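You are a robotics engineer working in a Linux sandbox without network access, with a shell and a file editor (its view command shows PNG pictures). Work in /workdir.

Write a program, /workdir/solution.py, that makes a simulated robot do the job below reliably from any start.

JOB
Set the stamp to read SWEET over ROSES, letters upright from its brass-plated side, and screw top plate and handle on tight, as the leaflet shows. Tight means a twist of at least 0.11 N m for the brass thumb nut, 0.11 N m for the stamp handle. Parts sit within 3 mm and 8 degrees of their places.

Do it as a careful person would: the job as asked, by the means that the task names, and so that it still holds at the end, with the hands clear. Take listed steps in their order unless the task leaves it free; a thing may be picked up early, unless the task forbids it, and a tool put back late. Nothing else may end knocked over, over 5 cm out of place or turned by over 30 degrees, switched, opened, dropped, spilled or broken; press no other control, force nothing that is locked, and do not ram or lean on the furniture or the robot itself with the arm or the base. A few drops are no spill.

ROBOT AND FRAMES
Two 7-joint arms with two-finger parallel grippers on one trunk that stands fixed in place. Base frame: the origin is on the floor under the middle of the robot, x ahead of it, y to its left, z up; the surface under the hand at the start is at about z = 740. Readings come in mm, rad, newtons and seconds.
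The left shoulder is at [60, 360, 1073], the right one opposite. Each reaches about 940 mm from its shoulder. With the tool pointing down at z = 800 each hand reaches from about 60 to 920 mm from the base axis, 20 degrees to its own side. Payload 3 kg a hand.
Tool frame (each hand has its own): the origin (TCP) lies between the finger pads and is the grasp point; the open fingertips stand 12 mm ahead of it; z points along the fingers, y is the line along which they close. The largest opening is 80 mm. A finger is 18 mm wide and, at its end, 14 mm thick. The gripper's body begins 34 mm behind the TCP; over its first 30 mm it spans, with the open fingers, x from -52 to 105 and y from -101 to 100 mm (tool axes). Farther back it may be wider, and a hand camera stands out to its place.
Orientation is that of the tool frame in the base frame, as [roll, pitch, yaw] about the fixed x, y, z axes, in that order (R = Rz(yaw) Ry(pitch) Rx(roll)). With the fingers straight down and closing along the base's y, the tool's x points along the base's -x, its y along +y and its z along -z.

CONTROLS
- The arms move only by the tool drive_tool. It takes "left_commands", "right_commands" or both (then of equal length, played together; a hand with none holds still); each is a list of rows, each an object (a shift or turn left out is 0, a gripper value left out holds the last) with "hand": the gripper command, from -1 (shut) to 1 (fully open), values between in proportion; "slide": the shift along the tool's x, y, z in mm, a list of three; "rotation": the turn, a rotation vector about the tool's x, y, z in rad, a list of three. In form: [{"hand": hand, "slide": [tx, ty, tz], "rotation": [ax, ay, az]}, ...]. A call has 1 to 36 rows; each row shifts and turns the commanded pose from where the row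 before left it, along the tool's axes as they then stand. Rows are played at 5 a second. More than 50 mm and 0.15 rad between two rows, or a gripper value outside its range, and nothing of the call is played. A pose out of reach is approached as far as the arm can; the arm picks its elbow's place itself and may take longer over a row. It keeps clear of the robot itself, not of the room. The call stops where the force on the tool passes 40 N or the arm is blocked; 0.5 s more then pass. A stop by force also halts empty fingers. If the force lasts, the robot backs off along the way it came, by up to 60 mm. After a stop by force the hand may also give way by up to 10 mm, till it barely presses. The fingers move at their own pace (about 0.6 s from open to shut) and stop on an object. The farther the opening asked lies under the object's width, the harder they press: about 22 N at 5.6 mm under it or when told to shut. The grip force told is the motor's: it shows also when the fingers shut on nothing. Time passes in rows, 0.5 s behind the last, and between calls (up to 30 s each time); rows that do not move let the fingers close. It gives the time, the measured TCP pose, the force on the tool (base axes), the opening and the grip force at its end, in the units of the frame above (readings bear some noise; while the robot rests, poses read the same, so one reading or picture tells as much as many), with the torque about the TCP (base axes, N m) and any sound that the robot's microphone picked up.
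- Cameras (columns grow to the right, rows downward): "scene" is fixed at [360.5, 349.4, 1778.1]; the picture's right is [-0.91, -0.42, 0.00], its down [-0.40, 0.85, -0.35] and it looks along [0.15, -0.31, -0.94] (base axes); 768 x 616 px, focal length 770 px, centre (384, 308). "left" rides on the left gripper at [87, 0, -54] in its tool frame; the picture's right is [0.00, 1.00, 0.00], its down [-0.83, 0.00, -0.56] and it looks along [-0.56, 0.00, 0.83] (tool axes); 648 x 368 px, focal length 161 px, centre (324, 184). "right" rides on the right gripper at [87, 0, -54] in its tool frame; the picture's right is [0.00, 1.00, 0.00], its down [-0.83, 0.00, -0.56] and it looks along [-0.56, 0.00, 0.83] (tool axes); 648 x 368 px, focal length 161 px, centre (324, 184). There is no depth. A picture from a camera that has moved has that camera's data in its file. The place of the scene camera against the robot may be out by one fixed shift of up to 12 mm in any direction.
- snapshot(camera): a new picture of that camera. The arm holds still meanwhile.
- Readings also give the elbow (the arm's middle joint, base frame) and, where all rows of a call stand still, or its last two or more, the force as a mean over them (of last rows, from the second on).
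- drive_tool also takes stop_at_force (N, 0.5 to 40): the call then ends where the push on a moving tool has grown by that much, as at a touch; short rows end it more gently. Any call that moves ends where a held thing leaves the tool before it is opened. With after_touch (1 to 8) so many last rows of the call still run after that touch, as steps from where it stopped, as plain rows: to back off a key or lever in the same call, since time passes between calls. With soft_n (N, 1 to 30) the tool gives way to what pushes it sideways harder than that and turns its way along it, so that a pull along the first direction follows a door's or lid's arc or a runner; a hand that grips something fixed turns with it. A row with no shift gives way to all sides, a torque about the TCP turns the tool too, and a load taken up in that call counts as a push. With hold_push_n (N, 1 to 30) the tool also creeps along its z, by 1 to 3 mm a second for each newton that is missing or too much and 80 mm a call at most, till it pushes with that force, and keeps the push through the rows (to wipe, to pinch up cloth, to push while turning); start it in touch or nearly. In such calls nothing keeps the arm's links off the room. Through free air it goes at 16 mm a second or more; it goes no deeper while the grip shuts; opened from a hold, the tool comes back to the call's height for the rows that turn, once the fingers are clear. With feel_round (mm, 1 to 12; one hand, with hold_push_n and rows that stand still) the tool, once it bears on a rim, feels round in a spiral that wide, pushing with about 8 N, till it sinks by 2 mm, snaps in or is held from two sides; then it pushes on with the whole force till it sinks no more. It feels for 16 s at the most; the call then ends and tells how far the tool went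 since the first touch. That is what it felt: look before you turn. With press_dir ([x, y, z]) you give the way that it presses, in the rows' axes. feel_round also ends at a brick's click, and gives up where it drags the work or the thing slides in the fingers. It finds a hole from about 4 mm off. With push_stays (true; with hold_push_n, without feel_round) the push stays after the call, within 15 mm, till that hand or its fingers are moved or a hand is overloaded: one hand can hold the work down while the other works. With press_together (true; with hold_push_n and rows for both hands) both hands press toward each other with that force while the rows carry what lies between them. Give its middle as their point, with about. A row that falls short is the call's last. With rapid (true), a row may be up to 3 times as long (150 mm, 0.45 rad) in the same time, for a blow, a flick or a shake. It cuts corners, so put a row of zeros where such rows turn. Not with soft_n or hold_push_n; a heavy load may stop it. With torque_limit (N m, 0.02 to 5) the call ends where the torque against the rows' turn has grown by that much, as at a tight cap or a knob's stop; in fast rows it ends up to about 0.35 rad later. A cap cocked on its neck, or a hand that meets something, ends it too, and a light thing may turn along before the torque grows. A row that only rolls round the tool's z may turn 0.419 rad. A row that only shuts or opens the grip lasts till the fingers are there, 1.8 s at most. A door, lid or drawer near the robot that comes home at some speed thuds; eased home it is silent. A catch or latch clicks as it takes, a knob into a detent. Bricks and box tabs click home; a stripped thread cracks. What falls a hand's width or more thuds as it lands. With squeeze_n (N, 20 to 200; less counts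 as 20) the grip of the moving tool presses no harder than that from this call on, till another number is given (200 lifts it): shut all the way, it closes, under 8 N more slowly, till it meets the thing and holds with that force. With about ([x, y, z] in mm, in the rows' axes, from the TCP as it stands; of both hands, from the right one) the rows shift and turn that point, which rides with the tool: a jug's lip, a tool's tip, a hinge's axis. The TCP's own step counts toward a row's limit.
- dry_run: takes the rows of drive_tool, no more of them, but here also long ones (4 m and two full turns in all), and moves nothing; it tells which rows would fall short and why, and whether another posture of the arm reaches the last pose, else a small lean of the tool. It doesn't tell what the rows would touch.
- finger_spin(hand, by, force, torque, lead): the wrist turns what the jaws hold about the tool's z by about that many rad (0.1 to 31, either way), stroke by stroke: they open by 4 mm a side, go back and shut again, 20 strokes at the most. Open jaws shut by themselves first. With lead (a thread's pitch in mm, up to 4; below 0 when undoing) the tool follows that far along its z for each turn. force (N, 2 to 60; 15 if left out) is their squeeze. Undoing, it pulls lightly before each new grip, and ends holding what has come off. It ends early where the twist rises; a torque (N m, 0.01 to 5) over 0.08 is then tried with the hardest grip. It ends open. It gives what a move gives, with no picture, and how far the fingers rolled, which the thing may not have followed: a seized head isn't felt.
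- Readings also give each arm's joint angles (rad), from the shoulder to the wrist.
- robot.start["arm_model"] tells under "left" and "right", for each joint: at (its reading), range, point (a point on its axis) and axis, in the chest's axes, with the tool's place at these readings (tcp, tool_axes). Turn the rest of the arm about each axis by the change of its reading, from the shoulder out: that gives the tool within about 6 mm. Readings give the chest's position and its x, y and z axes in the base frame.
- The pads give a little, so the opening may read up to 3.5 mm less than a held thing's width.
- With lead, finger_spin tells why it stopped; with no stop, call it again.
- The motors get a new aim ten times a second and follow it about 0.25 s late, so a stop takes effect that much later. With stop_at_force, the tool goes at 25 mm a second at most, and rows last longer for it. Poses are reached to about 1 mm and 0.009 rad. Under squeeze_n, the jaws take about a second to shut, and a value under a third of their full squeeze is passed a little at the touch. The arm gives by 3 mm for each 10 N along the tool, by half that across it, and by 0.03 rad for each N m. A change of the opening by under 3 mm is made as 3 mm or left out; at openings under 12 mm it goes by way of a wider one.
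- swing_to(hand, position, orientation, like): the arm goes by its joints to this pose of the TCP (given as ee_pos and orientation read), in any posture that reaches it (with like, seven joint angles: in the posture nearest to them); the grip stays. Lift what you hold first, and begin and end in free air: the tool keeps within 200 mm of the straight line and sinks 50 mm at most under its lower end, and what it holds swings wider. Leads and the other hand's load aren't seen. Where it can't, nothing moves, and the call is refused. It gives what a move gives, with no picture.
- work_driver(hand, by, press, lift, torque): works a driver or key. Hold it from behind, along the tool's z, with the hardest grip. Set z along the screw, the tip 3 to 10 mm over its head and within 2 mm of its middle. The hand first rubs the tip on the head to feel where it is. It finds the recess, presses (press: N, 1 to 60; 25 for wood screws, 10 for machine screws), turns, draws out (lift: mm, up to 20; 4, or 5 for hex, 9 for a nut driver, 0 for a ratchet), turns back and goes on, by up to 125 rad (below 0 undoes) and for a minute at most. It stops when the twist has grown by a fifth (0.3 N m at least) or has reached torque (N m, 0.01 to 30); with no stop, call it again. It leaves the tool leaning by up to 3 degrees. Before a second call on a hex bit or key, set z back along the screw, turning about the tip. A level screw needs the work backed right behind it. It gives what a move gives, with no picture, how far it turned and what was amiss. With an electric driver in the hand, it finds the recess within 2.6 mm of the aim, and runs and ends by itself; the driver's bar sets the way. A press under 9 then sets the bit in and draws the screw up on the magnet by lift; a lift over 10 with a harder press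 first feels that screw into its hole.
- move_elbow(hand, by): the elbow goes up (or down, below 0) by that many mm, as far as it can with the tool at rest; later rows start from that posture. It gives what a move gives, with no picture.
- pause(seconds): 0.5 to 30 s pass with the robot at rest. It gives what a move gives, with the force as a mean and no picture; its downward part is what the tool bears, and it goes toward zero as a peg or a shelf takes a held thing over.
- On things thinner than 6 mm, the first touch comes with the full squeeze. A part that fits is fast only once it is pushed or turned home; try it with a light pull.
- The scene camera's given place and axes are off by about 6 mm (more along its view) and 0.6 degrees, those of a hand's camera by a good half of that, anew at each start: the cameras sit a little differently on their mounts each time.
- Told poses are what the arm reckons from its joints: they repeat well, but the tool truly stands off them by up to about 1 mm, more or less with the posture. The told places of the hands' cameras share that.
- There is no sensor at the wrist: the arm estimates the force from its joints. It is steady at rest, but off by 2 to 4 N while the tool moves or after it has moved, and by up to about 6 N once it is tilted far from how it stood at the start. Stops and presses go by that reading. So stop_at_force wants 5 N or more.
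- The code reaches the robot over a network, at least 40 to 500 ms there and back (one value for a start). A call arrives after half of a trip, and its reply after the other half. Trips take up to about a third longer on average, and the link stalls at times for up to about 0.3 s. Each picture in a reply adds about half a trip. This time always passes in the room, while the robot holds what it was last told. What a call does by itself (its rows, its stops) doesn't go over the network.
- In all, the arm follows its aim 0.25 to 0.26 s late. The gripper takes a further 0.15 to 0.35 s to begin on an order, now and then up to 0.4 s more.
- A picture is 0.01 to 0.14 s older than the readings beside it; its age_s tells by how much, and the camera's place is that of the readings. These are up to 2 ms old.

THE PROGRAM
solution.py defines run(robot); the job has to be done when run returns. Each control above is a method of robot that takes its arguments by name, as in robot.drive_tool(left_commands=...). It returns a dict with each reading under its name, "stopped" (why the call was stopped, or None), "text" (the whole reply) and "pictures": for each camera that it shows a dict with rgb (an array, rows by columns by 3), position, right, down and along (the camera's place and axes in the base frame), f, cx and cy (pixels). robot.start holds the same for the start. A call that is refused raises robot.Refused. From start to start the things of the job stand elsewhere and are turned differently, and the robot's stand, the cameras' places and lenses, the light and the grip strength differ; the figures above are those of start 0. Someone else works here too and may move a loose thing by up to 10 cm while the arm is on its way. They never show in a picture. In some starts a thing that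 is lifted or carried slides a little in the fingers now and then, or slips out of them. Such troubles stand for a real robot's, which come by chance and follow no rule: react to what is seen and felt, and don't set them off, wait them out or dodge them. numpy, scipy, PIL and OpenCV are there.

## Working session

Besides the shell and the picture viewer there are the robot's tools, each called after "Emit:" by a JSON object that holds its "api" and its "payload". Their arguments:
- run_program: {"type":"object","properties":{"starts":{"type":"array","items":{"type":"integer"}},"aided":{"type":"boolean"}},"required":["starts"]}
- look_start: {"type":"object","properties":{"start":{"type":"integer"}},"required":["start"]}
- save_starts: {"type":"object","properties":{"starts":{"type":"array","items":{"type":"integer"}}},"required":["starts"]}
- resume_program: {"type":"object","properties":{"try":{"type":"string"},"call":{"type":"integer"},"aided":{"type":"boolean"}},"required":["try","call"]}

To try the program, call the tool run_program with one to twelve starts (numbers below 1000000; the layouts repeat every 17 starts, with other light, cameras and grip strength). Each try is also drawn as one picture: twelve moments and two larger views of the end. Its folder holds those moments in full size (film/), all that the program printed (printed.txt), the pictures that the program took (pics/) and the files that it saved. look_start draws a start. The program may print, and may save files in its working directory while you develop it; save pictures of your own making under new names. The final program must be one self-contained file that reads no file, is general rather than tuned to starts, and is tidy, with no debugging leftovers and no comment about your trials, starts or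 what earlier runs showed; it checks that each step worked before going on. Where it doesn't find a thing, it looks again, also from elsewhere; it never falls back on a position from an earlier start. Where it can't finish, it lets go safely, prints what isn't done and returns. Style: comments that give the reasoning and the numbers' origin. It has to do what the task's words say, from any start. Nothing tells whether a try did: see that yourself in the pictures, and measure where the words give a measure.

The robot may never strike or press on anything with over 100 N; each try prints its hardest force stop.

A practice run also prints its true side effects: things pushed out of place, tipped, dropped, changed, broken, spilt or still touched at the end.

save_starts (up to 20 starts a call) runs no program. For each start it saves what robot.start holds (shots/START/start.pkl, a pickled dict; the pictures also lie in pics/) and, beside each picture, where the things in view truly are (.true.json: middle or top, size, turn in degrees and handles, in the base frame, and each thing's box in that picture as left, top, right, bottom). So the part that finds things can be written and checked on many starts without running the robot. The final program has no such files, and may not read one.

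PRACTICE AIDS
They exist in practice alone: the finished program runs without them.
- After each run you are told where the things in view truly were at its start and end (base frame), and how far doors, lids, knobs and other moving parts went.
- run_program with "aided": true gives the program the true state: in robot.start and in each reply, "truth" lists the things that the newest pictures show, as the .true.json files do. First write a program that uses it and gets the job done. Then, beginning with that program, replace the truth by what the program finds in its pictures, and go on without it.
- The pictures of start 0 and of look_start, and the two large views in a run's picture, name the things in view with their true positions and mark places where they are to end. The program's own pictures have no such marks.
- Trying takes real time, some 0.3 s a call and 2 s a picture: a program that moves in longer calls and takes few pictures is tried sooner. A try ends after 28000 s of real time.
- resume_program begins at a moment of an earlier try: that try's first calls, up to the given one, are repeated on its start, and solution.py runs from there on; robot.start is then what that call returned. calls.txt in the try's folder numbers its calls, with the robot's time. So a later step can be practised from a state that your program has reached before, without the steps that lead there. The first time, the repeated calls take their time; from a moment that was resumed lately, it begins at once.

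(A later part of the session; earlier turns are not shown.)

Emit:
{"api": "run_program", "payload": {"starts": [3020,3021,3022,3023,3024,3025,3026,3027,3028,3029,3030,3031]}}

```text
start 3020: the program ran to its end; ended at 1369 s after 604 calls; force stops 0; side effects: none; picture: runs/051_start3020/film.png
truly, at the start (base frame, mm): letter block middle [662.0, -292.0, 765.0], turned -82.0 degrees; letter block middle [619.0, 241.0, 765.0], turned 159.0 degrees; letter block middle [564.0, -272.0, 765.0], turned -170.0 degrees; letter block middle [658.0, -90.0, 765.0], turned 62.0 degrees; letter block middle [597.0, 179.0, 765.0], turned 108.0 degrees; letter block middle [733.0, -307.0, 765.0], turned -173.0 degrees; letter block middle [774.0, 123.0, 765.0], turned -55.0 degrees; letter block middle [595.0, 99.0, 765.0], turned -74.0 degrees; letter block middle [576.0, -128.0, 765.0], turned -75.0 degrees; letter block middle [540.0, 117.0, 765.0], turned -120.0 degrees; clear top plate middle [597.0, -10.0, 764.0], turned -90.0 degrees; brass thumb nut middle [647.0, 281.0, 756.0], turned 112.0 degrees; brass thumb nut middle [583.0, 248.0, 756.0], turned 97.0 degrees; stamp handle middle [622.0, -219.0, 763.0], turned 4.0 degrees; stamp project board middle [667.0, -10.0, 748.0], turned -90.0 degrees; stamp holder middle [722.0, -10.0, 773.0], turned -90.0 degrees
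truly, at the end (base frame, mm): letter block middle [705.0, -55.0, 767.0], turned -90.0 degrees; letter block middle [739.0, 11.0, 767.0], turned -90.0 degrees; letter block middle [705.0, -33.0, 767.0], turned -90.0 degrees; letter block middle [739.0, -33.0, 767.0], turned -90.0 degrees; letter block middle [739.0, -55.0, 767.0], turned -90.0 degrees; letter block middle [705.0, 33.0, 767.0], turned -90.0 degrees; letter block middle [705.0, 11.0, 767.0], turned -90.0 degrees; letter block middle [739.0, 34.0, 767.0], turned -90.0 degrees; letter block middle [739.0, -11.0, 767.0], turned -90.0 degrees; letter block middle [705.0, -11.0, 767.0], turned -90.0 degrees; clear top plate middle [723.0, -9.0, 790.0], turned -90.0 degrees; brass thumb nut middle [722.0, 57.0, 796.0], turned 87.0 degrees; brass thumb nut middle [722.0, -77.0, 796.0], turned 47.0 degrees; stamp handle middle [723.0, -9.0, 810.0], turned -165.0 degrees; floral cloth middle [794.0, -525.0, 766.0], its own corners [[838.0, -569.0, 740.0], [747.0, -663.0, 758.0], [662.0, -445.0, 740.0], [809.0, -343.0, 740.0]], 29% lying open
At the handle: the grip on the handle failed.
The stamp is set and screwed tight.

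start 3021: the program ran to its end; ended at 1417 s after 626 calls; force stops 0; side effects: none; picture: runs/051_start3021/film.png
truly, at the start (base frame, mm): letter block middle [575.0, -190.0, 765.0], turned -66.0 degrees; letter block middle [740.0, 295.0, 765.0], turned -114.0 degrees; letter block middle [607.0, -17.0, 765.0], turned 10.0 degrees; letter block middle [561.0, 279.0, 765.0], turned -153.0 degrees; letter block middle [515.0, 384.0, 765.0], turned 105.0 degrees; letter block middle [585.0, -120.0, 765.0], turned -35.0 degrees; letter block middle [453.0, 13.0, 749.0], turned -101.0 degrees; letter block middle [643.0, 360.0, 765.0], turned -54.0 degrees; letter block middle [540.0, -29.0, 765.0], turned -89.0 degrees; letter block middle [698.0, 382.0, 765.0], turned -167.0 degrees; clear top plate middle [547.0, 90.0, 764.0], turned -90.0 degrees; brass thumb nut middle [465.0, 189.0, 747.0], turned -98.0 degrees; brass thumb nut middle [604.0, 422.0, 747.0], turned -76.0 degrees; stamp handle middle [535.0, -89.0, 763.0], turned 104.0 degrees; stamp project board middle [617.0, 90.0, 748.0], turned -90.0 degrees; stamp holder middle [672.0, 90.0, 773.0], turned -90.0 degrees
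truly, at the end (base frame, mm): letter block middle [655.0, 47.0, 767.0], turned -90.0 degrees; letter block middle [689.0, 113.0, 767.0], turned -91.0 degrees; letter block middle [689.0, 69.0, 767.0], turned -90.0 degrees; letter block middle [655.0, 69.0, 767.0], turned -90.0 degrees; letter block middle [689.0, 47.0, 767.0], turned -90.0 degrees; letter block middle [656.0, 135.0, 767.0], turned -90.0 degrees; letter block middle [656.0, 113.0, 767.0], turned -90.0 degrees; letter block middle [689.0, 135.0, 767.0], turned -91.0 degrees; letter block middle [689.0, 91.0, 767.0], turned -91.0 degrees; letter block middle [655.0, 91.0, 767.0], turned -90.0 degrees; clear top plate middle [672.0, 90.0, 790.0], turned -91.0 degrees; brass thumb nut middle [672.0, 24.0, 796.0], turned 151.0 degrees; brass thumb nut middle [673.0, 158.0, 796.0], turned -55.0 degrees; stamp handle middle [672.0, 90.0, 810.0], turned 45.0 degrees; floral cloth middle [744.0, -425.0, 766.0], its own corners [[788.0, -469.0, 740.0], [697.0, -563.0, 758.0], [612.0, -345.0, 740.0], [759.0, -243.0, 740.0]], 29% lying open; blue t-shirt middle [489.0, -869.0, 742.0], its own corners (two of the hem, then the upper outer ends) [[234.0, -741.0, 742.0], [286.0, -1070.0, 742.0], [641.0, -1100.0, 743.0], [562.0, -602.0, 743.0]], the middle of its top edge [689.0, -837.0, 742.0], 100% lying open
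At letter 4 of ROSES: the grip on the block failed.
The stamp is set and screwed tight.

start 3022: the program ran to its end; ended at 1447 s after 628 calls; force stops 0; side effects: none; picture: runs/051_start3022/film.png
truly, at the start (base frame, mm): letter block middle [736.0, -122.0, 765.0], turned -70.0 degrees; letter block middle [587.0, 331.0, 765.0], turned 142.0 degrees; letter block middle [549.0, -64.0, 765.0], turned -89.0 degrees; letter block middle [598.0, -44.0, 765.0], turned -163.0 degrees; letter block middle [475.0, 212.0, 756.0], turned -55.0 degrees; letter block middle [514.0, -91.0, 765.0], turned -11.0 degrees; letter block middle [811.0, -158.0, 756.0], turned 33.0 degrees; letter block middle [564.0, 383.0, 765.0], turned 162.0 degrees; letter block middle [493.0, -129.0, 765.0], turned 130.0 degrees; letter block middle [687.0, 460.0, 756.0], turned -136.0 degrees; clear top plate middle [547.0, 90.0, 764.0], turned -90.0 degrees; brass thumb nut middle [516.0, 201.0, 756.0], turned 170.0 degrees; brass thumb nut middle [558.0, -30.0, 756.0], turned 165.0 degrees; stamp handle middle [619.0, -195.0, 763.0], turned 15.0 degrees; stamp holder middle [672.0, 90.0, 773.0], turned -90.0 degrees; stamp project board middle [617.0, 90.0, 748.0], turned -90.0 degrees
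truly, at the end (base frame, mm): letter block middle [656.0, 46.0, 767.0], turned -89.0 degrees; letter block middle [689.0, 112.0, 767.0], turned -90.0 degrees; letter block middle [656.0, 68.0, 767.0], turned -90.0 degrees; letter block middle [689.0, 90.0, 767.0], turned -90.0 degrees; letter block middle [690.0, 46.0, 767.0], turned -91.0 degrees; letter block middle [655.0, 134.0, 767.0], turned -89.0 degrees; letter block middle [655.0, 112.0, 767.0], turned -90.0 degrees; letter block middle [655.0, 90.0, 767.0], turned -90.0 degrees; letter block middle [689.0, 68.0, 767.0], turned -90.0 degrees; letter block middle [689.0, 134.0, 767.0], turned -90.0 degrees; clear top plate middle [672.0, 89.0, 790.0], turned -90.0 degrees; brass thumb nut middle [672.0, 157.0, 796.0], turned 170.0 degrees; stamp handle middle [672.0, 89.0, 810.0], turned 46.0 degrees; floral cloth middle [744.0, -425.0, 766.0], its own corners [[788.0, -469.0, 740.0], [697.0, -564.0, 759.0], [612.0, -345.0, 740.0], [759.0, -243.0, 740.0]], 29% lying open; blue t-shirt middle [489.0, -869.0, 742.0], its own corners (two of the hem, then the upper outer ends) [[234.0, -741.0, 742.0], [286.0, -1070.0, 742.0], [641.0, -1100.0, 743.0], [562.0, -602.0, 743.0]], the middle of its top edge [689.0, -837.0, 742.0], 100% lying open
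At letter 2 of ROSES: the block has slid in the fingers.
The stamp is set and screwed tight.

start 3023: the program ran to its end; ended at 1389 s after 619 calls; force stops 0; side effects: none; picture: runs/051_start3023/film.png
truly, at the start (base frame, mm): letter block middle [790.0, -283.0, 756.0], turned 70.0 degrees; letter block middle [508.0, 156.0, 765.0], turned 152.0 degrees; letter block middle [508.0, -154.0, 765.0], turned 176.0 degrees; letter block middle [581.0, 276.0, 765.0], turned 104.0 degrees; letter block middle [491.0, 105.0, 765.0], turned 117.0 degrees; letter block middle [629.0, -306.0, 765.0], turned 122.0 degrees; letter block middle [708.0, -299.0, 765.0], turned -44.0 degrees; letter block middle [634.0, 277.0, 765.0], turned -103.0 degrees; letter block middle [398.0, -102.0, 756.0], turned 150.0 degrees; letter block middle [736.0, 125.0, 765.0], turned -16.0 degrees; clear top plate middle [547.0, -10.0, 764.0], turned -90.0 degrees; brass thumb nut middle [726.0, 219.0, 756.0], turned 64.0 degrees; brass thumb nut middle [749.0, 305.0, 747.0], turned 13.0 degrees; stamp handle middle [455.0, -176.0, 753.0], turned -130.0 degrees; stamp project board middle [617.0, -10.0, 748.0], turned -90.0 degrees; stamp holder middle [672.0, -10.0, 773.0], turned -90.0 degrees
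truly, at the end (base frame, mm): letter block middle [657.0, -53.0, 767.0], turned -90.0 degrees; letter block middle [690.0, 13.0, 767.0], turned -90.0 degrees; letter block middle [690.0, -9.0, 767.0], turned -90.0 degrees; letter block middle [656.0, -31.0, 767.0], turned -90.0 degrees; letter block middle [691.0, -53.0, 767.0], turned -90.0 degrees; letter block middle [656.0, 35.0, 767.0], turned -90.0 degrees; letter block middle [656.0, 13.0, 767.0], turned -90.0 degrees; letter block middle [656.0, -9.0, 767.0], turned -90.0 degrees; letter block middle [690.0, -31.0, 767.0], turned -90.0 degrees; letter block middle [690.0, 35.0, 767.0], turned -90.0 degrees; clear top plate middle [674.0, -9.0, 790.0], turned -90.0 degrees; brass thumb nut middle [673.0, -76.0, 796.0], turned -31.0 degrees; brass thumb nut middle [672.0, 58.0, 796.0], turned 36.0 degrees; stamp handle middle [674.0, -9.0, 810.0], turned -45.0 degrees; floral cloth middle [744.0, -525.0, 766.0], its own corners [[787.0, -570.0, 740.0], [697.0, -664.0, 758.0], [612.0, -445.0, 740.0], [759.0, -343.0, 740.0]], 29% lying open
At letter 1 of ROSES: the block is not where it was.
The stamp is set and screwed tight.

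start 3024: the program ran to its end; ended at 1689 s after 637 calls; force stops 0; side effects: none; picture: runs/051_start3024/film.png
truly, at the start (base frame, mm): letter block middle [686.0, -69.0, 765.0], turned -120.0 degrees; letter block middle [826.0, 274.0, 765.0], turned -90.0 degrees; letter block middle [519.0, -54.0, 756.0], turned 116.0 degrees; letter block middle [569.0, 142.0, 756.0], turned 105.0 degrees; letter block middle [777.0, 317.0, 765.0], turned -35.0 degrees; letter block middle [629.0, -214.0, 765.0], turned -76.0 degrees; letter block middle [696.0, -149.0, 765.0], turned 165.0 degrees; letter block middle [612.0, 293.0, 765.0], turned 101.0 degrees; letter block middle [686.0, -218.0, 765.0], turned 15.0 degrees; letter block middle [649.0, 226.0, 765.0], turned 35.0 degrees; clear top plate middle [647.0, 40.0, 764.0], turned -90.0 degrees; brass thumb nut middle [525.0, -105.0, 747.0], turned -8.0 degrees; brass thumb nut middle [707.0, 372.0, 747.0], turned 15.0 degrees; stamp handle middle [604.0, -143.0, 763.0], turned 135.0 degrees; stamp project board middle [717.0, 40.0, 748.0], turned -90.0 degrees; stamp holder middle [772.0, 40.0, 773.0], turned -90.0 degrees
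truly, at the end (base frame, mm): letter block middle [755.0, 40.0, 767.0], turned -89.0 degrees; letter block middle [789.0, 63.0, 767.0], turned -90.0 degrees; letter block middle [789.0, 41.0, 767.0], turned -89.0 degrees; letter block middle [790.0, 19.0, 767.0], turned -89.0 degrees; letter block middle [790.0, -3.0, 767.0], turned -89.0 degrees; letter block middle [755.0, 84.0, 767.0], turned -89.0 degrees; letter block middle [755.0, 62.0, 767.0], turned -90.0 degrees; letter block middle [756.0, -4.0, 767.0], turned -89.0 degrees; letter block middle [756.0, 18.0, 767.0], turned -89.0 degrees; letter block middle [789.0, 85.0, 767.0], turned -89.0 degrees; clear top plate middle [773.0, 40.0, 790.0], turned -89.0 degrees; brass thumb nut middle [772.0, 107.0, 796.0], turned -4.0 degrees; brass thumb nut middle [773.0, -27.0, 796.0], turned -6.0 degrees; stamp handle middle [773.0, 40.0, 810.0], turned -46.0 degrees; floral cloth middle [844.0, -475.0, 766.0], its own corners [[887.0, -520.0, 740.0], [797.0, -614.0, 758.0], [712.0, -395.0, 740.0], [859.0, -293.0, 740.0]], 29% lying open; blue t-shirt middle [588.0, -919.0, 742.0], its own corners (two of the hem, then the upper outer ends) [[333.0, -791.0, 742.0], [385.0, -1120.0, 742.0], [741.0, -1150.0, 743.0], [662.0, -652.0, 743.0]], the middle of its top edge [788.0, -887.0, 742.0], 100% lying open
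At letter 4 of SWEET: the block slipped out of the fingers.
The stamp is set and screwed tight.

start 3025: the program ran to its end; ended at 1552 s after 646 calls; force stops 0; side effects: none; picture: runs/051_start3025/film.png
truly, at the start (base frame, mm): letter block middle [781.0, -116.0, 765.0], turned -14.0 degrees; letter block middle [646.0, 221.0, 765.0], turned 1.0 degrees; letter block middle [626.0, -124.0, 765.0], turned 1.0 degrees; letter block middle [639.0, 306.0, 765.0], turned 36.0 degrees; letter block middle [770.0, 364.0, 765.0], turned 78.0 degrees; letter block middle [785.0, -156.0, 765.0], turned -162.0 degrees; letter block middle [619.0, -254.0, 756.0], turned 19.0 degrees; letter block middle [739.0, 450.0, 756.0], turned 9.0 degrees; letter block middle [599.0, -198.0, 765.0], turned 97.0 degrees; letter block middle [551.0, 312.0, 765.0], turned -155.0 degrees; clear top plate middle [597.0, 90.0, 764.0], turned -90.0 degrees; brass thumb nut middle [558.0, 235.0, 756.0], turned -113.0 degrees; brass thumb nut middle [678.0, 364.0, 756.0], turned -72.0 degrees; stamp handle middle [558.0, -64.0, 763.0], turned -19.0 degrees; stamp holder middle [722.0, 90.0, 773.0], turned -90.0 degrees; stamp project board middle [667.0, 90.0, 748.0], turned -90.0 degrees
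truly, at the end (base frame, mm): letter block middle [703.0, 45.0, 767.0], turned -91.0 degrees; letter block middle [737.0, 110.0, 767.0], turned -91.0 degrees; letter block middle [737.0, 66.0, 767.0], turned -91.0 degrees; letter block middle [737.0, 88.0, 767.0], turned -91.0 degrees; letter block middle [737.0, 44.0, 767.0], turned -91.0 degrees; letter block middle [704.0, 133.0, 767.0], turned -91.0 degrees; letter block middle [703.0, 111.0, 767.0], turned -91.0 degrees; letter block middle [737.0, 132.0, 767.0], turned -91.0 degrees; letter block middle [703.0, 67.0, 767.0], turned -91.0 degrees; letter block middle [703.0, 89.0, 767.0], turned -91.0 degrees; clear top plate middle [719.0, 88.0, 790.0], turned -91.0 degrees; brass thumb nut middle [721.0, 156.0, 796.0], turned -130.0 degrees; brass thumb nut middle [720.0, 22.0, 796.0], turned -57.0 degrees; stamp handle middle [719.0, 88.0, 810.0], turned 174.0 degrees; floral cloth middle [794.0, -425.0, 766.0], its own corners [[837.0, -470.0, 740.0], [747.0, -564.0, 758.0], [662.0, -345.0, 740.0], [809.0, -243.0, 740.0]], 29% lying open; blue t-shirt middle [538.0, -869.0, 742.0], its own corners (two of the hem, then the upper outer ends) [[283.0, -741.0, 742.0], [335.0, -1070.0, 742.0], [691.0, -1100.0, 743.0], [612.0, -602.0, 743.0]], the middle of its top edge [738.0, -837.0, 742.0], 100% lying open
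At letter 1 of SWEET: the block is not where it was.
The stamp is set and screwed tight.

start 3026: the program ran to its end; ended at 1617 s after 695 calls; force stops 0; side effects: none; picture: runs/051_start3026/film.png
truly, at the start (base frame, mm): letter block middle [553.0, -195.0, 765.0], turned 14.0 degrees; letter block middle [730.0, 209.0, 765.0], turned 90.0 degrees; letter block middle [787.0, -242.0, 749.0], turned 18.0 degrees; letter block middle [664.0, 391.0, 756.0], turned -176.0 degrees; letter block middle [538.0, 191.0, 765.0], turned 25.0 degrees; letter block middle [412.0, -111.0, 756.0], turned -4.0 degrees; letter block middle [453.0, -154.0, 756.0], turned 135.0 degrees; letter block middle [576.0, 165.0, 765.0], turned 82.0 degrees; letter block middle [427.0, -227.0, 756.0], turned 120.0 degrees; letter block middle [543.0, 246.0, 765.0], turned -95.0 degrees; clear top plate middle [547.0, 40.0, 764.0], turned -90.0 degrees; brass thumb nut middle [470.0, -58.0, 747.0], turned 144.0 degrees; brass thumb nut middle [597.0, 329.0, 756.0], turned -45.0 degrees; stamp handle middle [698.0, -237.0, 762.0], turned 159.0 degrees; stamp holder middle [672.0, 40.0, 773.0], turned -90.0 degrees; stamp project board middle [617.0, 40.0, 748.0], turned -90.0 degrees
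truly, at the end (base frame, mm): letter block middle [655.0, 40.0, 767.0], turned -90.0 degrees; letter block middle [689.0, 62.0, 767.0], turned -90.0 degrees; letter block middle [655.0, 18.0, 767.0], turned -90.0 degrees; letter block middle [689.0, 40.0, 767.0], turned -90.0 degrees; letter block middle [689.0, -4.0, 767.0], turned -92.0 degrees; letter block middle [655.0, 84.0, 767.0], turned -90.0 degrees; letter block middle [655.0, 61.0, 767.0], turned -91.0 degrees; letter block middle [655.0, -4.0, 767.0], turned -90.0 degrees; letter block middle [689.0, 18.0, 767.0], turned -90.0 degrees; letter block middle [689.0, 84.0, 767.0], turned -91.0 degrees; clear top plate middle [673.0, 40.0, 790.0], turned -91.0 degrees; brass thumb nut middle [672.0, -27.0, 796.0], turned -135.0 degrees; brass thumb nut middle [673.0, 107.0, 796.0], turned -53.0 degrees; stamp handle middle [673.0, 40.0, 810.0], turned 45.0 degrees; floral cloth middle [744.0, -475.0, 766.0], its own corners [[788.0, -519.0, 740.0], [697.0, -613.0, 758.0], [612.0, -395.0, 740.0], [759.0, -293.0, 740.0]], 29% lying open; blue t-shirt middle [489.0, -919.0, 742.0], its own corners (two of the hem, then the upper outer ends) [[234.0, -791.0, 742.0], [286.0, -1120.0, 742.0], [641.0, -1150.0, 743.0], [562.0, -652.0, 743.0]], the middle of its top edge [689.0, -887.0, 742.0], 100% lying open
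At letter 3 of SWEET: the block is not where it was.
The stamp is set and screwed tight.

start 3027: the program ran to its end; ended at 1485 s after 628 calls; force stops 0; side effects: none; picture: runs/051_start3027/film.png
truly, at the start (base frame, mm): letter block middle [589.0, -111.0, 765.0], turned 165.0 degrees; letter block middle [822.0, 387.0, 756.0], turned -21.0 degrees; letter block middle [745.0, -9.0, 765.0], turned 14.0 degrees; letter block middle [583.0, 215.0, 765.0], turned -16.0 degrees; letter block middle [494.0, 282.0, 765.0], turned 78.0 degrees; letter block middle [521.0, -17.0, 765.0], turned 174.0 degrees; letter block middle [687.0, -13.0, 765.0], turned -170.0 degrees; letter block middle [810.0, 350.0, 756.0], turned 180.0 degrees; letter block middle [641.0, -181.0, 765.0], turned -159.0 degrees; letter block middle [639.0, 450.0, 756.0], turned -105.0 degrees; clear top plate middle [547.0, 90.0, 764.0], turned -90.0 degrees; brass thumb nut middle [690.0, 462.0, 747.0], turned 30.0 degrees; brass thumb nut middle [439.0, 200.0, 747.0], turned -4.0 degrees; stamp handle middle [584.0, -173.0, 763.0], turned -166.0 degrees; stamp project board middle [617.0, 90.0, 748.0], turned -90.0 degrees; stamp holder middle [672.0, 90.0, 773.0], turned -90.0 degrees
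truly, at the end (base frame, mm): letter block middle [689.0, 133.0, 767.0], turned -90.0 degrees; letter block middle [688.0, 111.0, 767.0], turned -90.0 degrees; letter block middle [654.0, 67.0, 767.0], turned -90.0 degrees; letter block middle [688.0, 89.0, 767.0], turned -90.0 degrees; letter block middle [688.0, 45.0, 767.0], turned -90.0 degrees; letter block middle [655.0, 133.0, 767.0], turned -90.0 degrees; letter block middle [654.0, 111.0, 767.0], turned -90.0 degrees; letter block middle [654.0, 45.0, 767.0], turned -90.0 degrees; letter block middle [688.0, 67.0, 767.0], turned -90.0 degrees; letter block middle [654.0, 89.0, 767.0], turned -91.0 degrees; clear top plate middle [672.0, 88.0, 790.0], turned -90.0 degrees; brass thumb nut middle [672.0, 156.0, 796.0], turned -18.0 degrees; brass thumb nut middle [671.0, 22.0, 796.0], turned -81.0 degrees; stamp handle middle [672.0, 88.0, 810.0], turned 45.0 degrees; floral cloth middle [744.0, -425.0, 766.0], its own corners [[787.0, -470.0, 740.0], [697.0, -564.0, 758.0], [612.0, -345.0, 740.0], [759.0, -243.0, 740.0]], 29% lying open; blue t-shirt middle [488.0, -869.0, 742.0], its own corners (two of the hem, then the upper outer ends) [[233.0, -741.0, 742.0], [285.0, -1070.0, 742.0], [641.0, -1100.0, 743.0], [562.0, -602.0, 743.0]], the middle of its top edge [688.0, -837.0, 742.0], 100% lying open
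At letter 3 of SWEET: the block is not where it was.
The stamp is set and screwed tight.

start 3028: the program ran to its end; ended at 1687 s after 653 calls; force stops 0; side effects: none; picture: runs/051_start3028/film.png
truly, at the start (base frame, mm): letter block middle [456.0, -238.0, 756.0], turned 96.0 degrees; letter block middle [561.0, 150.0, 765.0], turned 3.0 degrees; letter block middle [767.0, -380.0, 749.0], turned -36.0 degrees; letter block middle [613.0, 116.0, 765.0], turned -180.0 degrees; letter block middle [599.0, 75.0, 765.0], turned 92.0 degrees; letter block middle [595.0, -290.0, 765.0], turned 167.0 degrees; letter block middle [518.0, -210.0, 756.0], turned -21.0 degrees; letter block middle [790.0, 100.0, 765.0], turned -16.0 degrees; letter block middle [648.0, -268.0, 765.0], turned -178.0 degrees; letter block middle [778.0, -172.0, 765.0], turned 73.0 degrees; clear top plate middle [613.0, -116.0, 763.0], turned 83.0 degrees; brass thumb nut middle [559.0, 230.0, 756.0], turned -21.0 degrees; brass thumb nut middle [746.0, 298.0, 747.0], turned 57.0 degrees; stamp handle middle [476.0, -134.0, 753.0], turned -9.0 degrees; stamp project board middle [667.0, -60.0, 748.0], turned -90.0 degrees; stamp holder middle [722.0, -60.0, 773.0], turned -90.0 degrees
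truly, at the end (base frame, mm): letter block middle [706.0, -61.0, 767.0], turned -91.0 degrees; letter block middle [739.0, -39.0, 767.0], turned -90.0 degrees; letter block middle [705.0, -82.0, 767.0], turned -90.0 degrees; letter block middle [739.0, -82.0, 767.0], turned -90.0 degrees; letter block middle [739.0, -104.0, 767.0], turned -90.0 degrees; letter block middle [706.0, -16.0, 767.0], turned -91.0 degrees; letter block middle [706.0, -38.0, 767.0], turned -91.0 degrees; letter block middle [705.0, -104.0, 767.0], turned -91.0 degrees; letter block middle [739.0, -61.0, 767.0], turned -90.0 degrees; letter block middle [739.0, -17.0, 767.0], turned -91.0 degrees; clear top plate middle [723.0, -59.0, 790.0], turned 89.0 degrees; brass thumb nut middle [722.0, -127.0, 796.0], turned -64.0 degrees; brass thumb nut middle [723.0, 7.0, 796.0], turned 45.0 degrees; stamp handle middle [723.0, -59.0, 810.0], turned -105.0 degrees; floral cloth middle [794.0, -575.0, 766.0], its own corners [[838.0, -619.0, 740.0], [747.0, -714.0, 759.0], [663.0, -495.0, 740.0], [809.0, -394.0, 740.0]], 29% lying open
At letter 4 of ROSES: the block is not where it was.
The stamp is set and screwed tight.

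start 3029: the program ran to its end; ended at 1618 s after 698 calls; force stops 0; side effects: none; picture: runs/051_start3029/film.png
truly, at the start (base frame, mm): letter block middle [870.0, -162.0, 756.0], turned 180.0 degrees; letter block middle [702.0, 308.0, 765.0], turned -87.0 degrees; letter block middle [705.0, -240.0, 765.0], turned 117.0 degrees; letter block middle [551.0, 265.0, 765.0], turned 69.0 degrees; letter block middle [496.0, 220.0, 765.0], turned 149.0 degrees; letter block middle [520.0, -76.0, 765.0], turned -54.0 degrees; letter block middle [659.0, -231.0, 765.0], turned 46.0 degrees; letter block middle [772.0, 365.0, 749.0], turned 55.0 degrees; letter block middle [570.0, -190.0, 765.0], turned -94.0 degrees; letter block middle [409.0, -56.0, 756.0], turned -105.0 degrees; clear top plate middle [547.0, 40.0, 764.0], turned -90.0 degrees; brass thumb nut middle [745.0, 155.0, 756.0], turned -129.0 degrees; brass thumb nut middle [527.0, 320.0, 756.0], turned 119.0 degrees; stamp handle middle [493.0, -168.0, 763.0], turned 54.0 degrees; stamp holder middle [672.0, 40.0, 773.0], turned -90.0 degrees; stamp project board middle [617.0, 40.0, 748.0], turned -90.0 degrees
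truly, at the end (base frame, mm): letter block middle [656.0, 41.0, 767.0], turned -90.0 degrees; letter block middle [690.0, 63.0, 767.0], turned -90.0 degrees; letter block middle [656.0, 19.0, 767.0], turned -90.0 degrees; letter block middle [690.0, 19.0, 767.0], turned -90.0 degrees; letter block middle [690.0, -3.0, 767.0], turned -90.0 degrees; letter block middle [656.0, 85.0, 767.0], turned -90.0 degrees; letter block middle [656.0, 63.0, 767.0], turned -90.0 degrees; letter block middle [656.0, -3.0, 767.0], turned -90.0 degrees; letter block middle [690.0, 41.0, 767.0], turned -90.0 degrees; letter block middle [689.0, 85.0, 767.0], turned -90.0 degrees; clear top plate middle [672.0, 40.0, 790.0], turned -90.0 degrees; brass thumb nut middle [672.0, 108.0, 796.0], turned 159.0 degrees; brass thumb nut middle [673.0, -26.0, 796.0], turned 75.0 degrees; stamp handle middle [672.0, 40.0, 810.0], turned 45.0 degrees; floral cloth middle [744.0, -475.0, 766.0], its own corners [[788.0, -519.0, 740.0], [697.0, -613.0, 758.0], [612.0, -395.0, 740.0], [759.0, -293.0, 740.0]], 29% lying open; blue t-shirt middle [489.0, -919.0, 742.0], its own corners (two of the hem, then the upper outer ends) [[234.0, -791.0, 742.0], [286.0, -1120.0, 742.0], [641.0, -1150.0, 743.0], [562.0, -652.0, 743.0]], the middle of its top edge [689.0, -887.0, 742.0], 100% lying open
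At letter 3 of SWEET: the block slipped out of the fingers.
The stamp is set and screwed tight.

start 3030: the program ran to its end; ended at 1651 s after 610 calls; force stops 0; side effects: none; picture: runs/051_start3030/film.png
truly, at the start (base frame, mm): letter block middle [516.0, -241.0, 765.0], turned 89.0 degrees; letter block middle [834.0, 208.0, 756.0], turned -112.0 degrees; letter block middle [684.0, -346.0, 765.0], turned 79.0 degrees; letter block middle [577.0, 149.0, 765.0], turned -42.0 degrees; letter block middle [538.0, 204.0, 765.0], turned 108.0 degrees; letter block middle [396.0, -240.0, 756.0], turned -62.0 degrees; letter block middle [720.0, -170.0, 765.0], turned -143.0 degrees; letter block middle [494.0, 120.0, 765.0], turned -96.0 degrees; letter block middle [499.0, -169.0, 765.0], turned -76.0 degrees; letter block middle [584.0, 50.0, 765.0], turned 0.0 degrees; clear top plate middle [547.0, -60.0, 764.0], turned -90.0 degrees; brass thumb nut middle [771.0, 295.0, 747.0], turned 13.0 degrees; brass thumb nut middle [734.0, 85.0, 756.0], turned 24.0 degrees; stamp handle middle [736.0, -338.0, 763.0], turned -78.0 degrees; stamp project board middle [617.0, -60.0, 748.0], turned -90.0 degrees; stamp holder middle [672.0, -60.0, 773.0], turned -90.0 degrees
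truly, at the end (base frame, mm): letter block middle [655.0, -104.0, 767.0], turned -89.0 degrees; letter block middle [688.0, -38.0, 767.0], turned -89.0 degrees; letter block middle [655.0, -82.0, 767.0], turned -89.0 degrees; letter block middle [688.0, -60.0, 767.0], turned -89.0 degrees; letter block middle [689.0, -104.0, 767.0], turned -90.0 degrees; letter block middle [654.0, -16.0, 767.0], turned -89.0 degrees; letter block middle [654.0, -38.0, 767.0], turned -89.0 degrees; letter block middle [687.0, -16.0, 767.0], turned -89.0 degrees; letter block middle [689.0, -82.0, 767.0], turned -88.0 degrees; letter block middle [654.0, -60.0, 767.0], turned -89.0 degrees; clear top plate middle [671.0, -60.0, 790.0], turned -89.0 degrees; brass thumb nut middle [671.0, 7.0, 796.0], turned -3.0 degrees; brass thumb nut middle [672.0, -127.0, 796.0], turned -86.0 degrees; stamp handle middle [671.0, -60.0, 810.0], turned 46.0 degrees; floral cloth middle [744.0, -575.0, 766.0], its own corners [[788.0, -619.0, 740.0], [697.0, -713.0, 758.0], [613.0, -495.0, 740.0], [759.0, -393.0, 740.0]], 29% lying open
At letter 3 of ROSES: the block slipped out of the fingers.
The stamp is set and screwed tight.

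start 3031: the program ran to its end; ended at 1495 s after 644 calls; force stops 0; side effects: none; picture: runs/051_start3031/film.png
truly, at the start (base frame, mm): letter block middle [418.0, -122.0, 756.0], turned -66.0 degrees; letter block middle [623.0, 94.0, 765.0], turned 129.0 degrees; letter block middle [469.0, -245.0, 749.0], turned 30.0 degrees; letter block middle [579.0, 202.0, 765.0], turned -144.0 degrees; letter block middle [877.0, 242.0, 756.0], turned 53.0 degrees; letter block middle [730.0, 137.0, 765.0], turned -137.0 degrees; letter block middle [845.0, -283.0, 756.0], turned 148.0 degrees; letter block middle [710.0, 334.0, 756.0], turned 22.0 degrees; letter block middle [540.0, -276.0, 765.0], turned -53.0 degrees; letter block middle [721.0, -165.0, 765.0], turned 84.0 degrees; clear top plate middle [547.0, -10.0, 764.0], turned -90.0 degrees; brass thumb nut middle [780.0, 236.0, 747.0], turned -31.0 degrees; brass thumb nut middle [518.0, 164.0, 756.0], turned -22.0 degrees; stamp handle middle [541.0, -227.0, 763.0], turned 14.0 degrees; stamp holder middle [672.0, -10.0, 773.0], turned -90.0 degrees; stamp project board middle [617.0, -10.0, 748.0], turned -90.0 degrees
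truly, at the end (base frame, mm): letter block middle [689.0, 34.0, 767.0], turned -90.0 degrees; letter block middle [688.0, 12.0, 767.0], turned -90.0 degrees; letter block middle [654.0, -32.0, 767.0], turned -90.0 degrees; letter block middle [688.0, -10.0, 767.0], turned -91.0 degrees; letter block middle [689.0, -54.0, 767.0], turned -90.0 degrees; letter block middle [655.0, 34.0, 767.0], turned -91.0 degrees; letter block middle [654.0, 12.0, 767.0], turned -91.0 degrees; letter block middle [654.0, -10.0, 767.0], turned -90.0 degrees; letter block middle [688.0, -32.0, 767.0], turned -91.0 degrees; letter block middle [655.0, -54.0, 767.0], turned -90.0 degrees; clear top plate middle [672.0, -9.0, 790.0], turned -90.0 degrees; brass thumb nut middle [672.0, 57.0, 796.0], turned -110.0 degrees; brass thumb nut middle [671.0, -77.0, 796.0], turned -70.0 degrees; stamp handle middle [672.0, -9.0, 810.0], turned 14.0 degrees; floral cloth middle [744.0, -525.0, 766.0], its own corners [[788.0, -569.0, 740.0], [697.0, -663.0, 758.0], [612.0, -445.0, 740.0], [759.0, -343.0, 740.0]], 29% lying open
At letter 5 of SWEET: the block is not where it was.
The stamp is set and screwed tight.
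```

```bash
cd /workdir; ls runs/051_start3022; cat dev/ends.py; python3 dev/ends.py 'runs/051_*'
```

```text
calls.txt
film
film.png
pics
printed.txt
solution.py
import sys, glob, json, numpy as np, cv2
from PIL import Image
runs = sorted(glob.glob(sys.argv[1]))
tiles=[]
for r in runs:
    last = sorted(glob.glob(r+'/film/11_*.png'))[0]
    im = np.array(Image.open(last).convert('RGB'))
    f = cv2.GaussianBlur(im.astype(np.float32),(0,0),3)
    red = f[...,0]-1.6*f[...,1]
    y,x = np.unravel_index(red.argmax(), red.shape)
    crop = im[max(0,y-40):y+50, max(0,x-75):x+75]
    crop = cv2.resize(crop,(450,270),interpolation=cv2.INTER_CUBIC)
    cv2.putText(crop, r[-4:], (5,22), 0, 0.8, (255,255,0), 2)
    tiles.append(crop)
print(im.shape)
while len(tiles)%3: tiles.append(0*tiles[0])
Image.fromarray(np.vstack([np.hstack(tiles[i:i+3]) for i in range(0,len(tiles),3)])).save('viz/ends.png')
(400, 640, 3)
```

View /workdir/viz/ends.png

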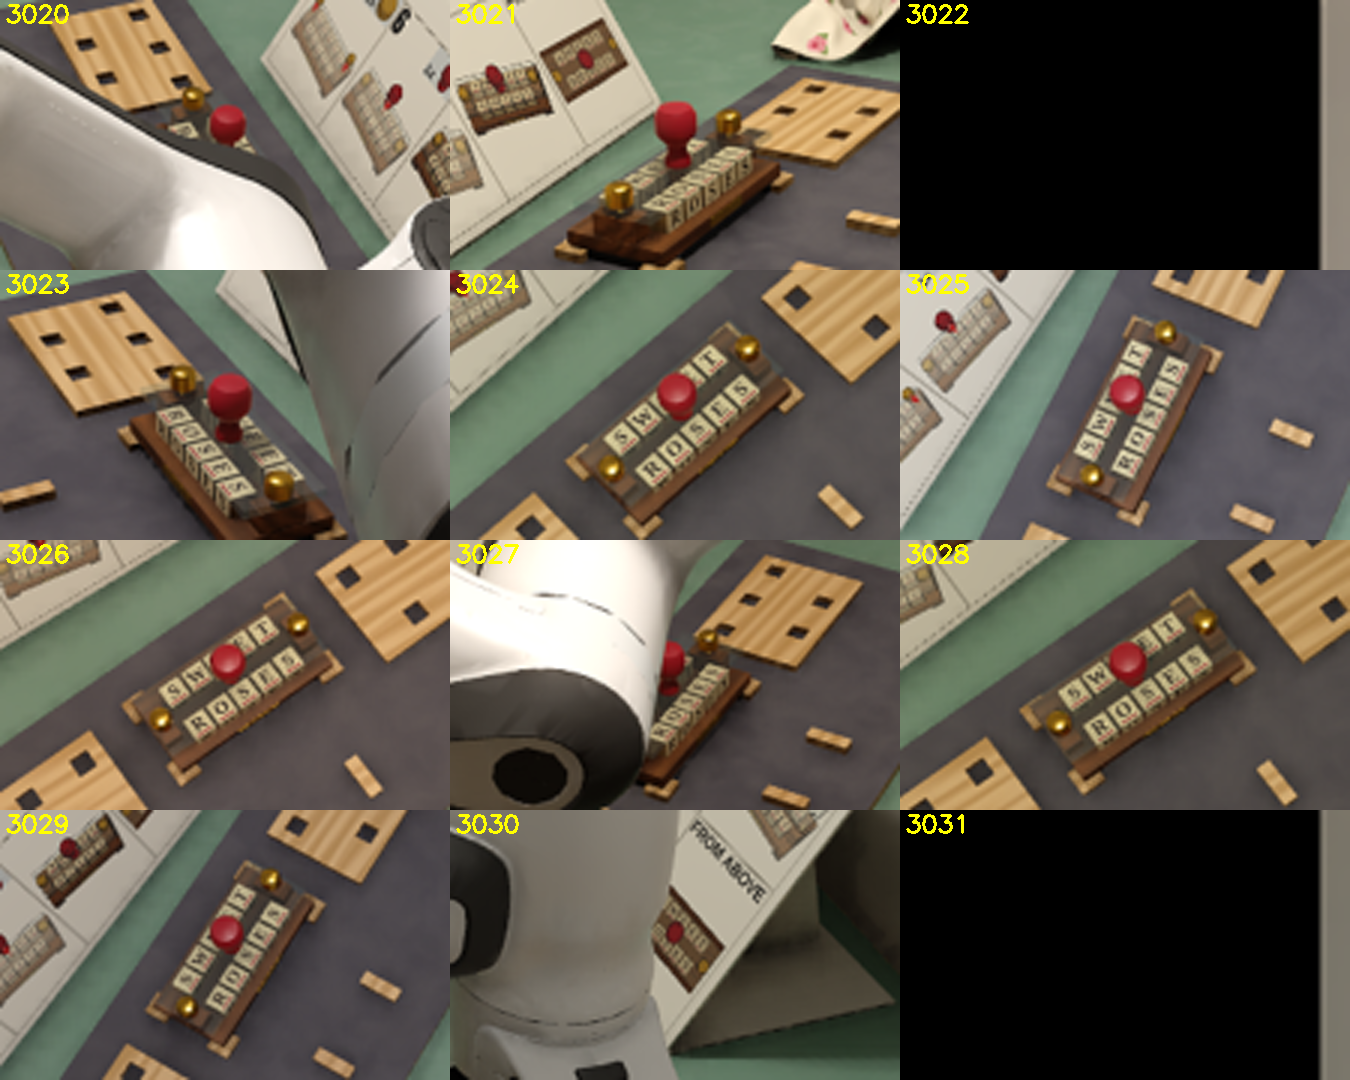

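View /workdir/runs/051_start3022/film.png

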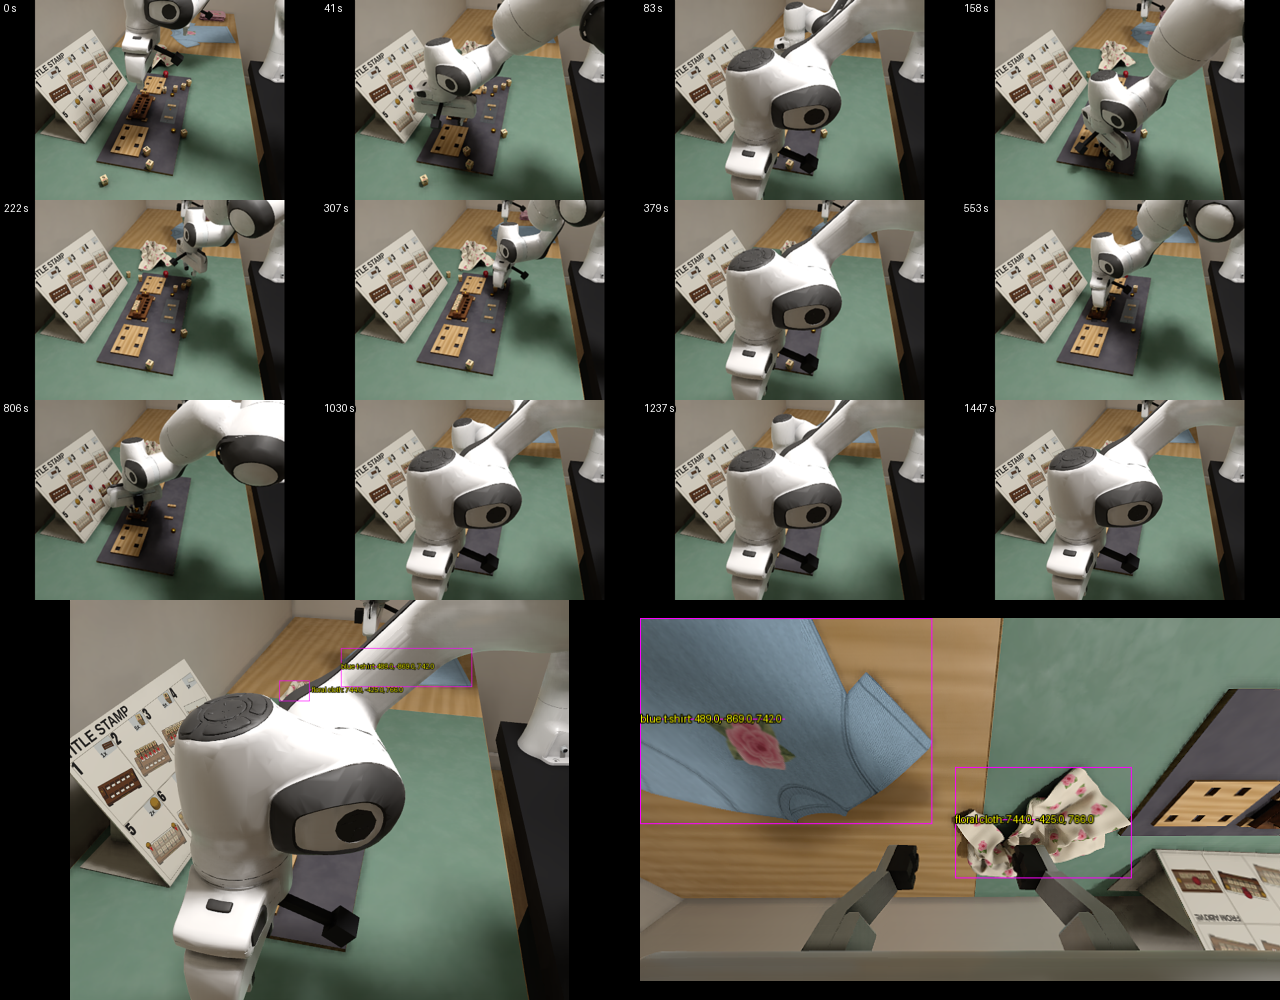

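```bash
cd /workdir; ls runs/051_start3022/pics/*.png | tail -6; tail -25 runs/051_start3022/calls.txt | cut -c1-200; python3 - <<'EOF'
import glob,cv2,numpy as np
ims=[]
for s in (3022,3030,3031):
    fs=sorted(glob.glob(f'runs/051_start{s}/pics/*t.png'))[-2:]
    row=[]
    for f in fs:
        im=cv2.imread(f); cv2.putText(im,f'{s} '+f.split('/')[-1],(5,20),0,0.6,(0,255,255),2); row.append(im)
    ims.append(np.hstack(row))
cv2.imwrite('viz/a.png',np.vstack(ims))
EOF
```

```text
runs/051_start3022/pics/555_right.png
runs/051_start3022/pics/559_right.png
runs/051_start3022/pics/568_right.png
runs/051_start3022/pics/625_right.png
runs/051_start3022/pics/639_left.png
runs/051_start3022/pics/645_left.png
604 1332.7 s move_elbow
605 1333.9 s drive_tool
606 1339.1 s drive_tool
607 1342.4 s drive_tool
608 1343.4 s drive_tool
609 1344.6 s drive_tool
610 1347.2 s drive_tool
611 1406.8 s finger_spin
612 1408.1 s drive_tool
613 1409.3 s drive_tool
614 1410.8 s drive_tool
615 1414.5 s drive_tool
616 1415.5 s drive_tool
617 1416.7 s drive_tool
618 1419.3 s drive_tool
619 1432.3 s finger_spin
620 1433.6 s drive_tool
621 1434.8 s drive_tool
622 1436.3 s drive_tool
623 1439.7 s drive_tool
624 1440.7 s drive_tool
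625 1441.9 s drive_tool
626 1443.1 s drive_tool
627 1444.3 s drive_tool
628 1447.4 s drive_tool
```

View /workdir/viz/a.png

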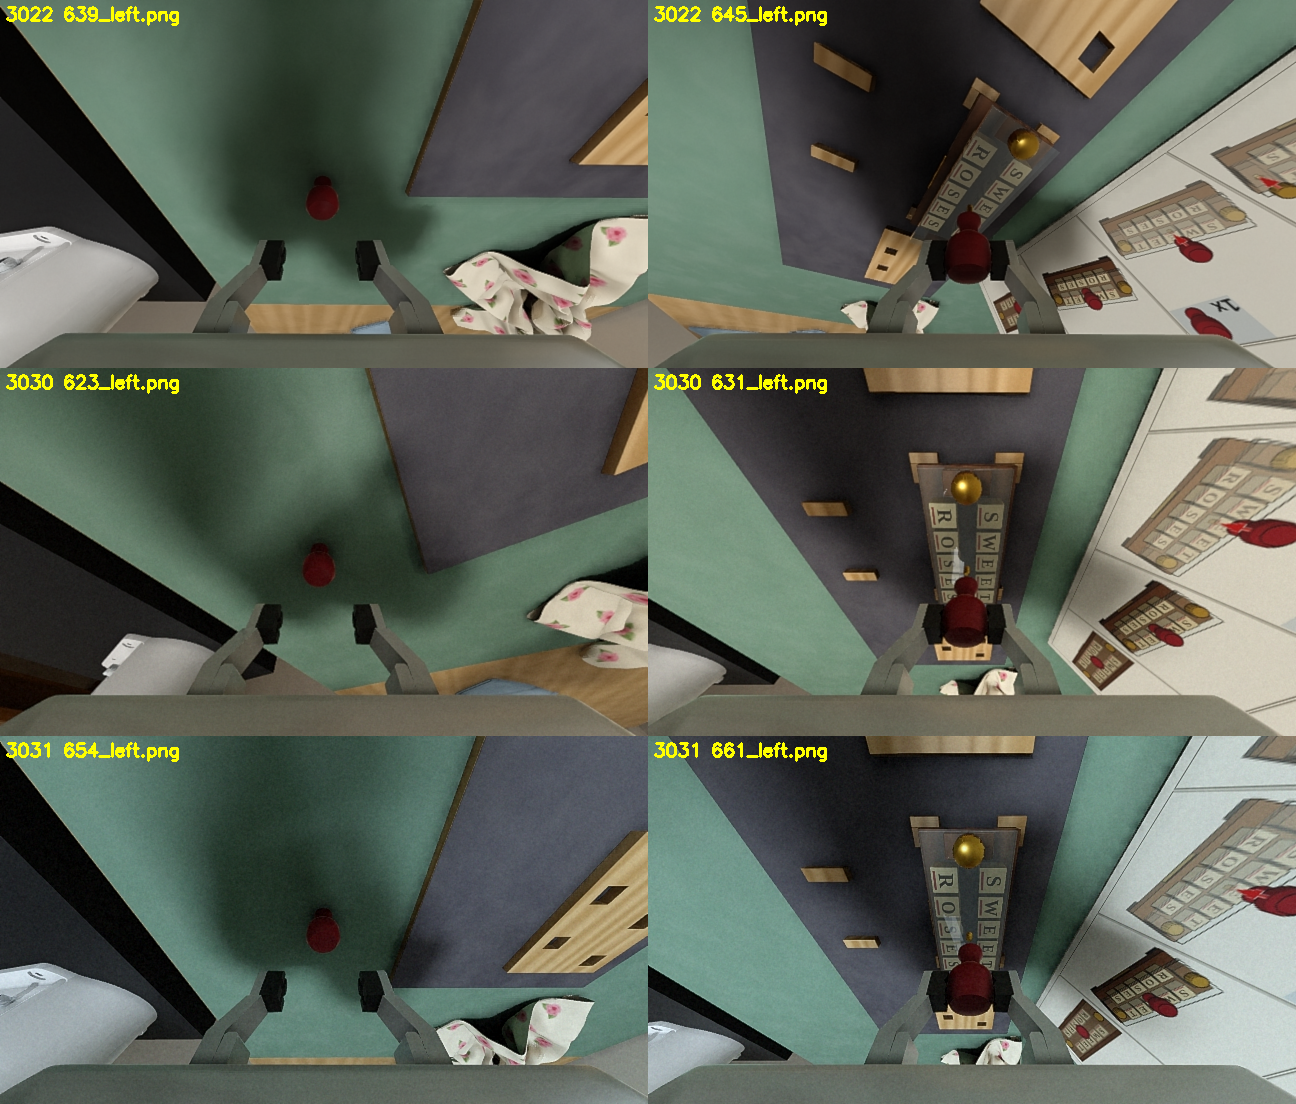

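```bash
cd /workdir; python3 - <<'EOF'
import glob,cv2,numpy as np
fs=[f'runs/051_start3022/pics/{n}.png' for n in ('568_right','625_right')]
cv2.imwrite('viz/a.png',np.vstack([cv2.resize(cv2.imread(f),None,fx=1.6,fy=1.6,interpolation=cv2.INTER_CUBIC) for f in fs]))
EOF
grep -n "finger_spin" runs/051_start3022/calls.txt; sed -n 2185,2303p solution.py
```

```text
453:453 722.9 s finger_spin
465:465 805.6 s finger_spin
476:476 880.1 s finger_spin
486:486 927.3 s finger_spin
526:526 1022.0 s finger_spin
537:537 1098.8 s finger_spin
547:547 1175.0 s finger_spin
557:557 1231.9 s finger_spin
602:602 1330.0 s finger_spin
611:611 1406.8 s finger_spin
619:619 1432.3 s finger_spin
            raise Mishap("the last turn of the thumb nut failed")

    def screw(self, step):
        """Spin the part down its stud until it has twice taken the twist and sinks no more."""
        (arm, home), kind, foot = self.placed, step.kind, self.seated(step).pose[:3, 3]
        twist, opening, stops, last = TWISTS[kind], kind.width + 16, 0, np.inf
        # The fingertips stay 1.5 mm higher than they first took it, well clear of the plate.
        around = grip_pose(foot, foot[2] + kind.height - kind.grip_depth + 1.5, *tool_angles(home))
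        # One turn catches the thread, so that the part stays when it is let go.
        reached = arm.grip is not None and arm.spin(2 * np.pi, PITCH, twist, opening)
        for _ in range(12):
            gap = self.gap(step)
            if gap is None or not -SEATED < gap < 10:
                raise self.not_seated(step)
            sank = last - gap > PITCH / 2
            stops = reached + (0 if sank else stops)
            arm.set_opening(opening)
            if stops >= 2 and gap < SEATED:
                if kind is NUT:
                    self.snug(arm, around, opening)
                return
            if not sank and not reached:        # the fingers slip round it before that twist
                twist = max(twist - 0.02, LEAST_TWIST)
            arm.feel(around, 4, 8)
            turn = np.clip(2 * np.pi * (gap / PITCH + 1), 2 * np.pi, 31)
            # The tool is already as low as it will need to be, so it hardly follows the thread.
            reached, last = arm.spin(turn, PITCH / 8, twist, opening), gap
        raise Mishap(f"the {kind.name} did not get tight")

    def verify(self, step):
        """Feel that the part is down on its seat, and read a letter once more."""
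        arm, gap = self.placed[0], self.gap(step)
        seated = gap is not None and abs(gap) < SEATED
        if seated and step.kind is LETTER:
            arm.move(self.high(arm.tool), step=15, opening=40)
            view = arm.look()
            self.measure_holder(view, self.seated(step).boxes())
            seated = match_face([view], [self.seated(step).pose], 3, step.letter).score > 0.6
        if not seated:
            raise self.not_seated(step)

    def notice_placed(self, step):
        """A mishap may have left the step's part in its place all the same."""
        seated = self.seated(step)
        # Within its own radius of a stud, a nut or the handle can only be on it, however it looks.
        reach, most_tilt, most_turn = {LETTER: (4, 0.2, 0.2),
                                       PLATE: (4, 0.04, np.inf)}.get(step.kind, (8, np.inf, np.inf))
        for part in self.loose:
            if (part.kind is step.kind and part.letter == step.letter and self.doubts(part) < 2
                    and norm((part.middle - seated.middle) / (reach, reach, 10)) < 1
                    and part.tilt < most_tilt
                    and abs(yaw_of(inv(seated.pose) @ part.pose)) < most_turn):
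                self.loose.remove(part)
                self.placed = self.approach(self.arms, carry(seated.pose, UP * step.kind.height))
                return

    def do(self, step):
        """Bring a step's part to its seat, and check that it is home."""
        self.notice_placed(step)
        if self.placed is None:
            plan = self.fetch(step)
            home, seen = self.aim(step, plan)
            if step.kind in TWISTS:
                home = self.gauge(step, plan.arm, home)
            self.insert(plan.arm, step.kind, home, seen)
            self.placed = (plan.arm, home)
            if step.kind not in TWISTS:
                self.release(plan.arm, home)
        if step.kind in TWISTS:
            self.screw(step)
        else:
            self.verify(step)
        self.placed = None
        self.done.append(step)

    # ---- The whole ---------------------------------------------------------------------
    def free_hands(self):
        """Put what is still held back where it was taken, and open the fingers. What may
        have caught on its stud is left there: the light holder would come along unfelt."""
        for arm in self.arms:
            if arm.grip and not arm.grip.bound:
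                try:
                    self.put_down(arm, arm.grip.tool)
                except Mishap as mishap:
                    print(f"Putting the part back: {mishap}.")
            arm.let_go(min(max(arm.opening + 10, 36), 80))

    def work(self):
        """Do the steps in order. After a mishap, look at the whole table again and go on."""
        while len(self.done) < len(STEPS) and self.mishaps < PATIENCE:
            try:
                if self.mishaps:
                    self.free_hands()
                if self.kit is None:
                    self.look_out()
                self.survey()
                for step in STEPS[len(self.done):]:
                    self.do(step)
            except TROUBLES as trouble:
                print(f"At {STEPS[len(self.done)].name}: {trouble}.")
                self.mishaps += 1

    def finish(self):
        """Get the hands clear and tell how far the job is done."""
        try:
            self.free_hands()
            if self.kit is not None:
                for arm in self.arms:
                    self.park(arm)
        except TROUBLES as trouble:
            print(f"Clearing the hands: {trouble}.")
        left = ", ".join(step.name for step in STEPS[len(self.done):])
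        print(f"Not done: {left}." if left else "The stamp is set and screwed tight.")


def run(robot):
    job = Job(robot)
    job.work()
    job.finish()
```

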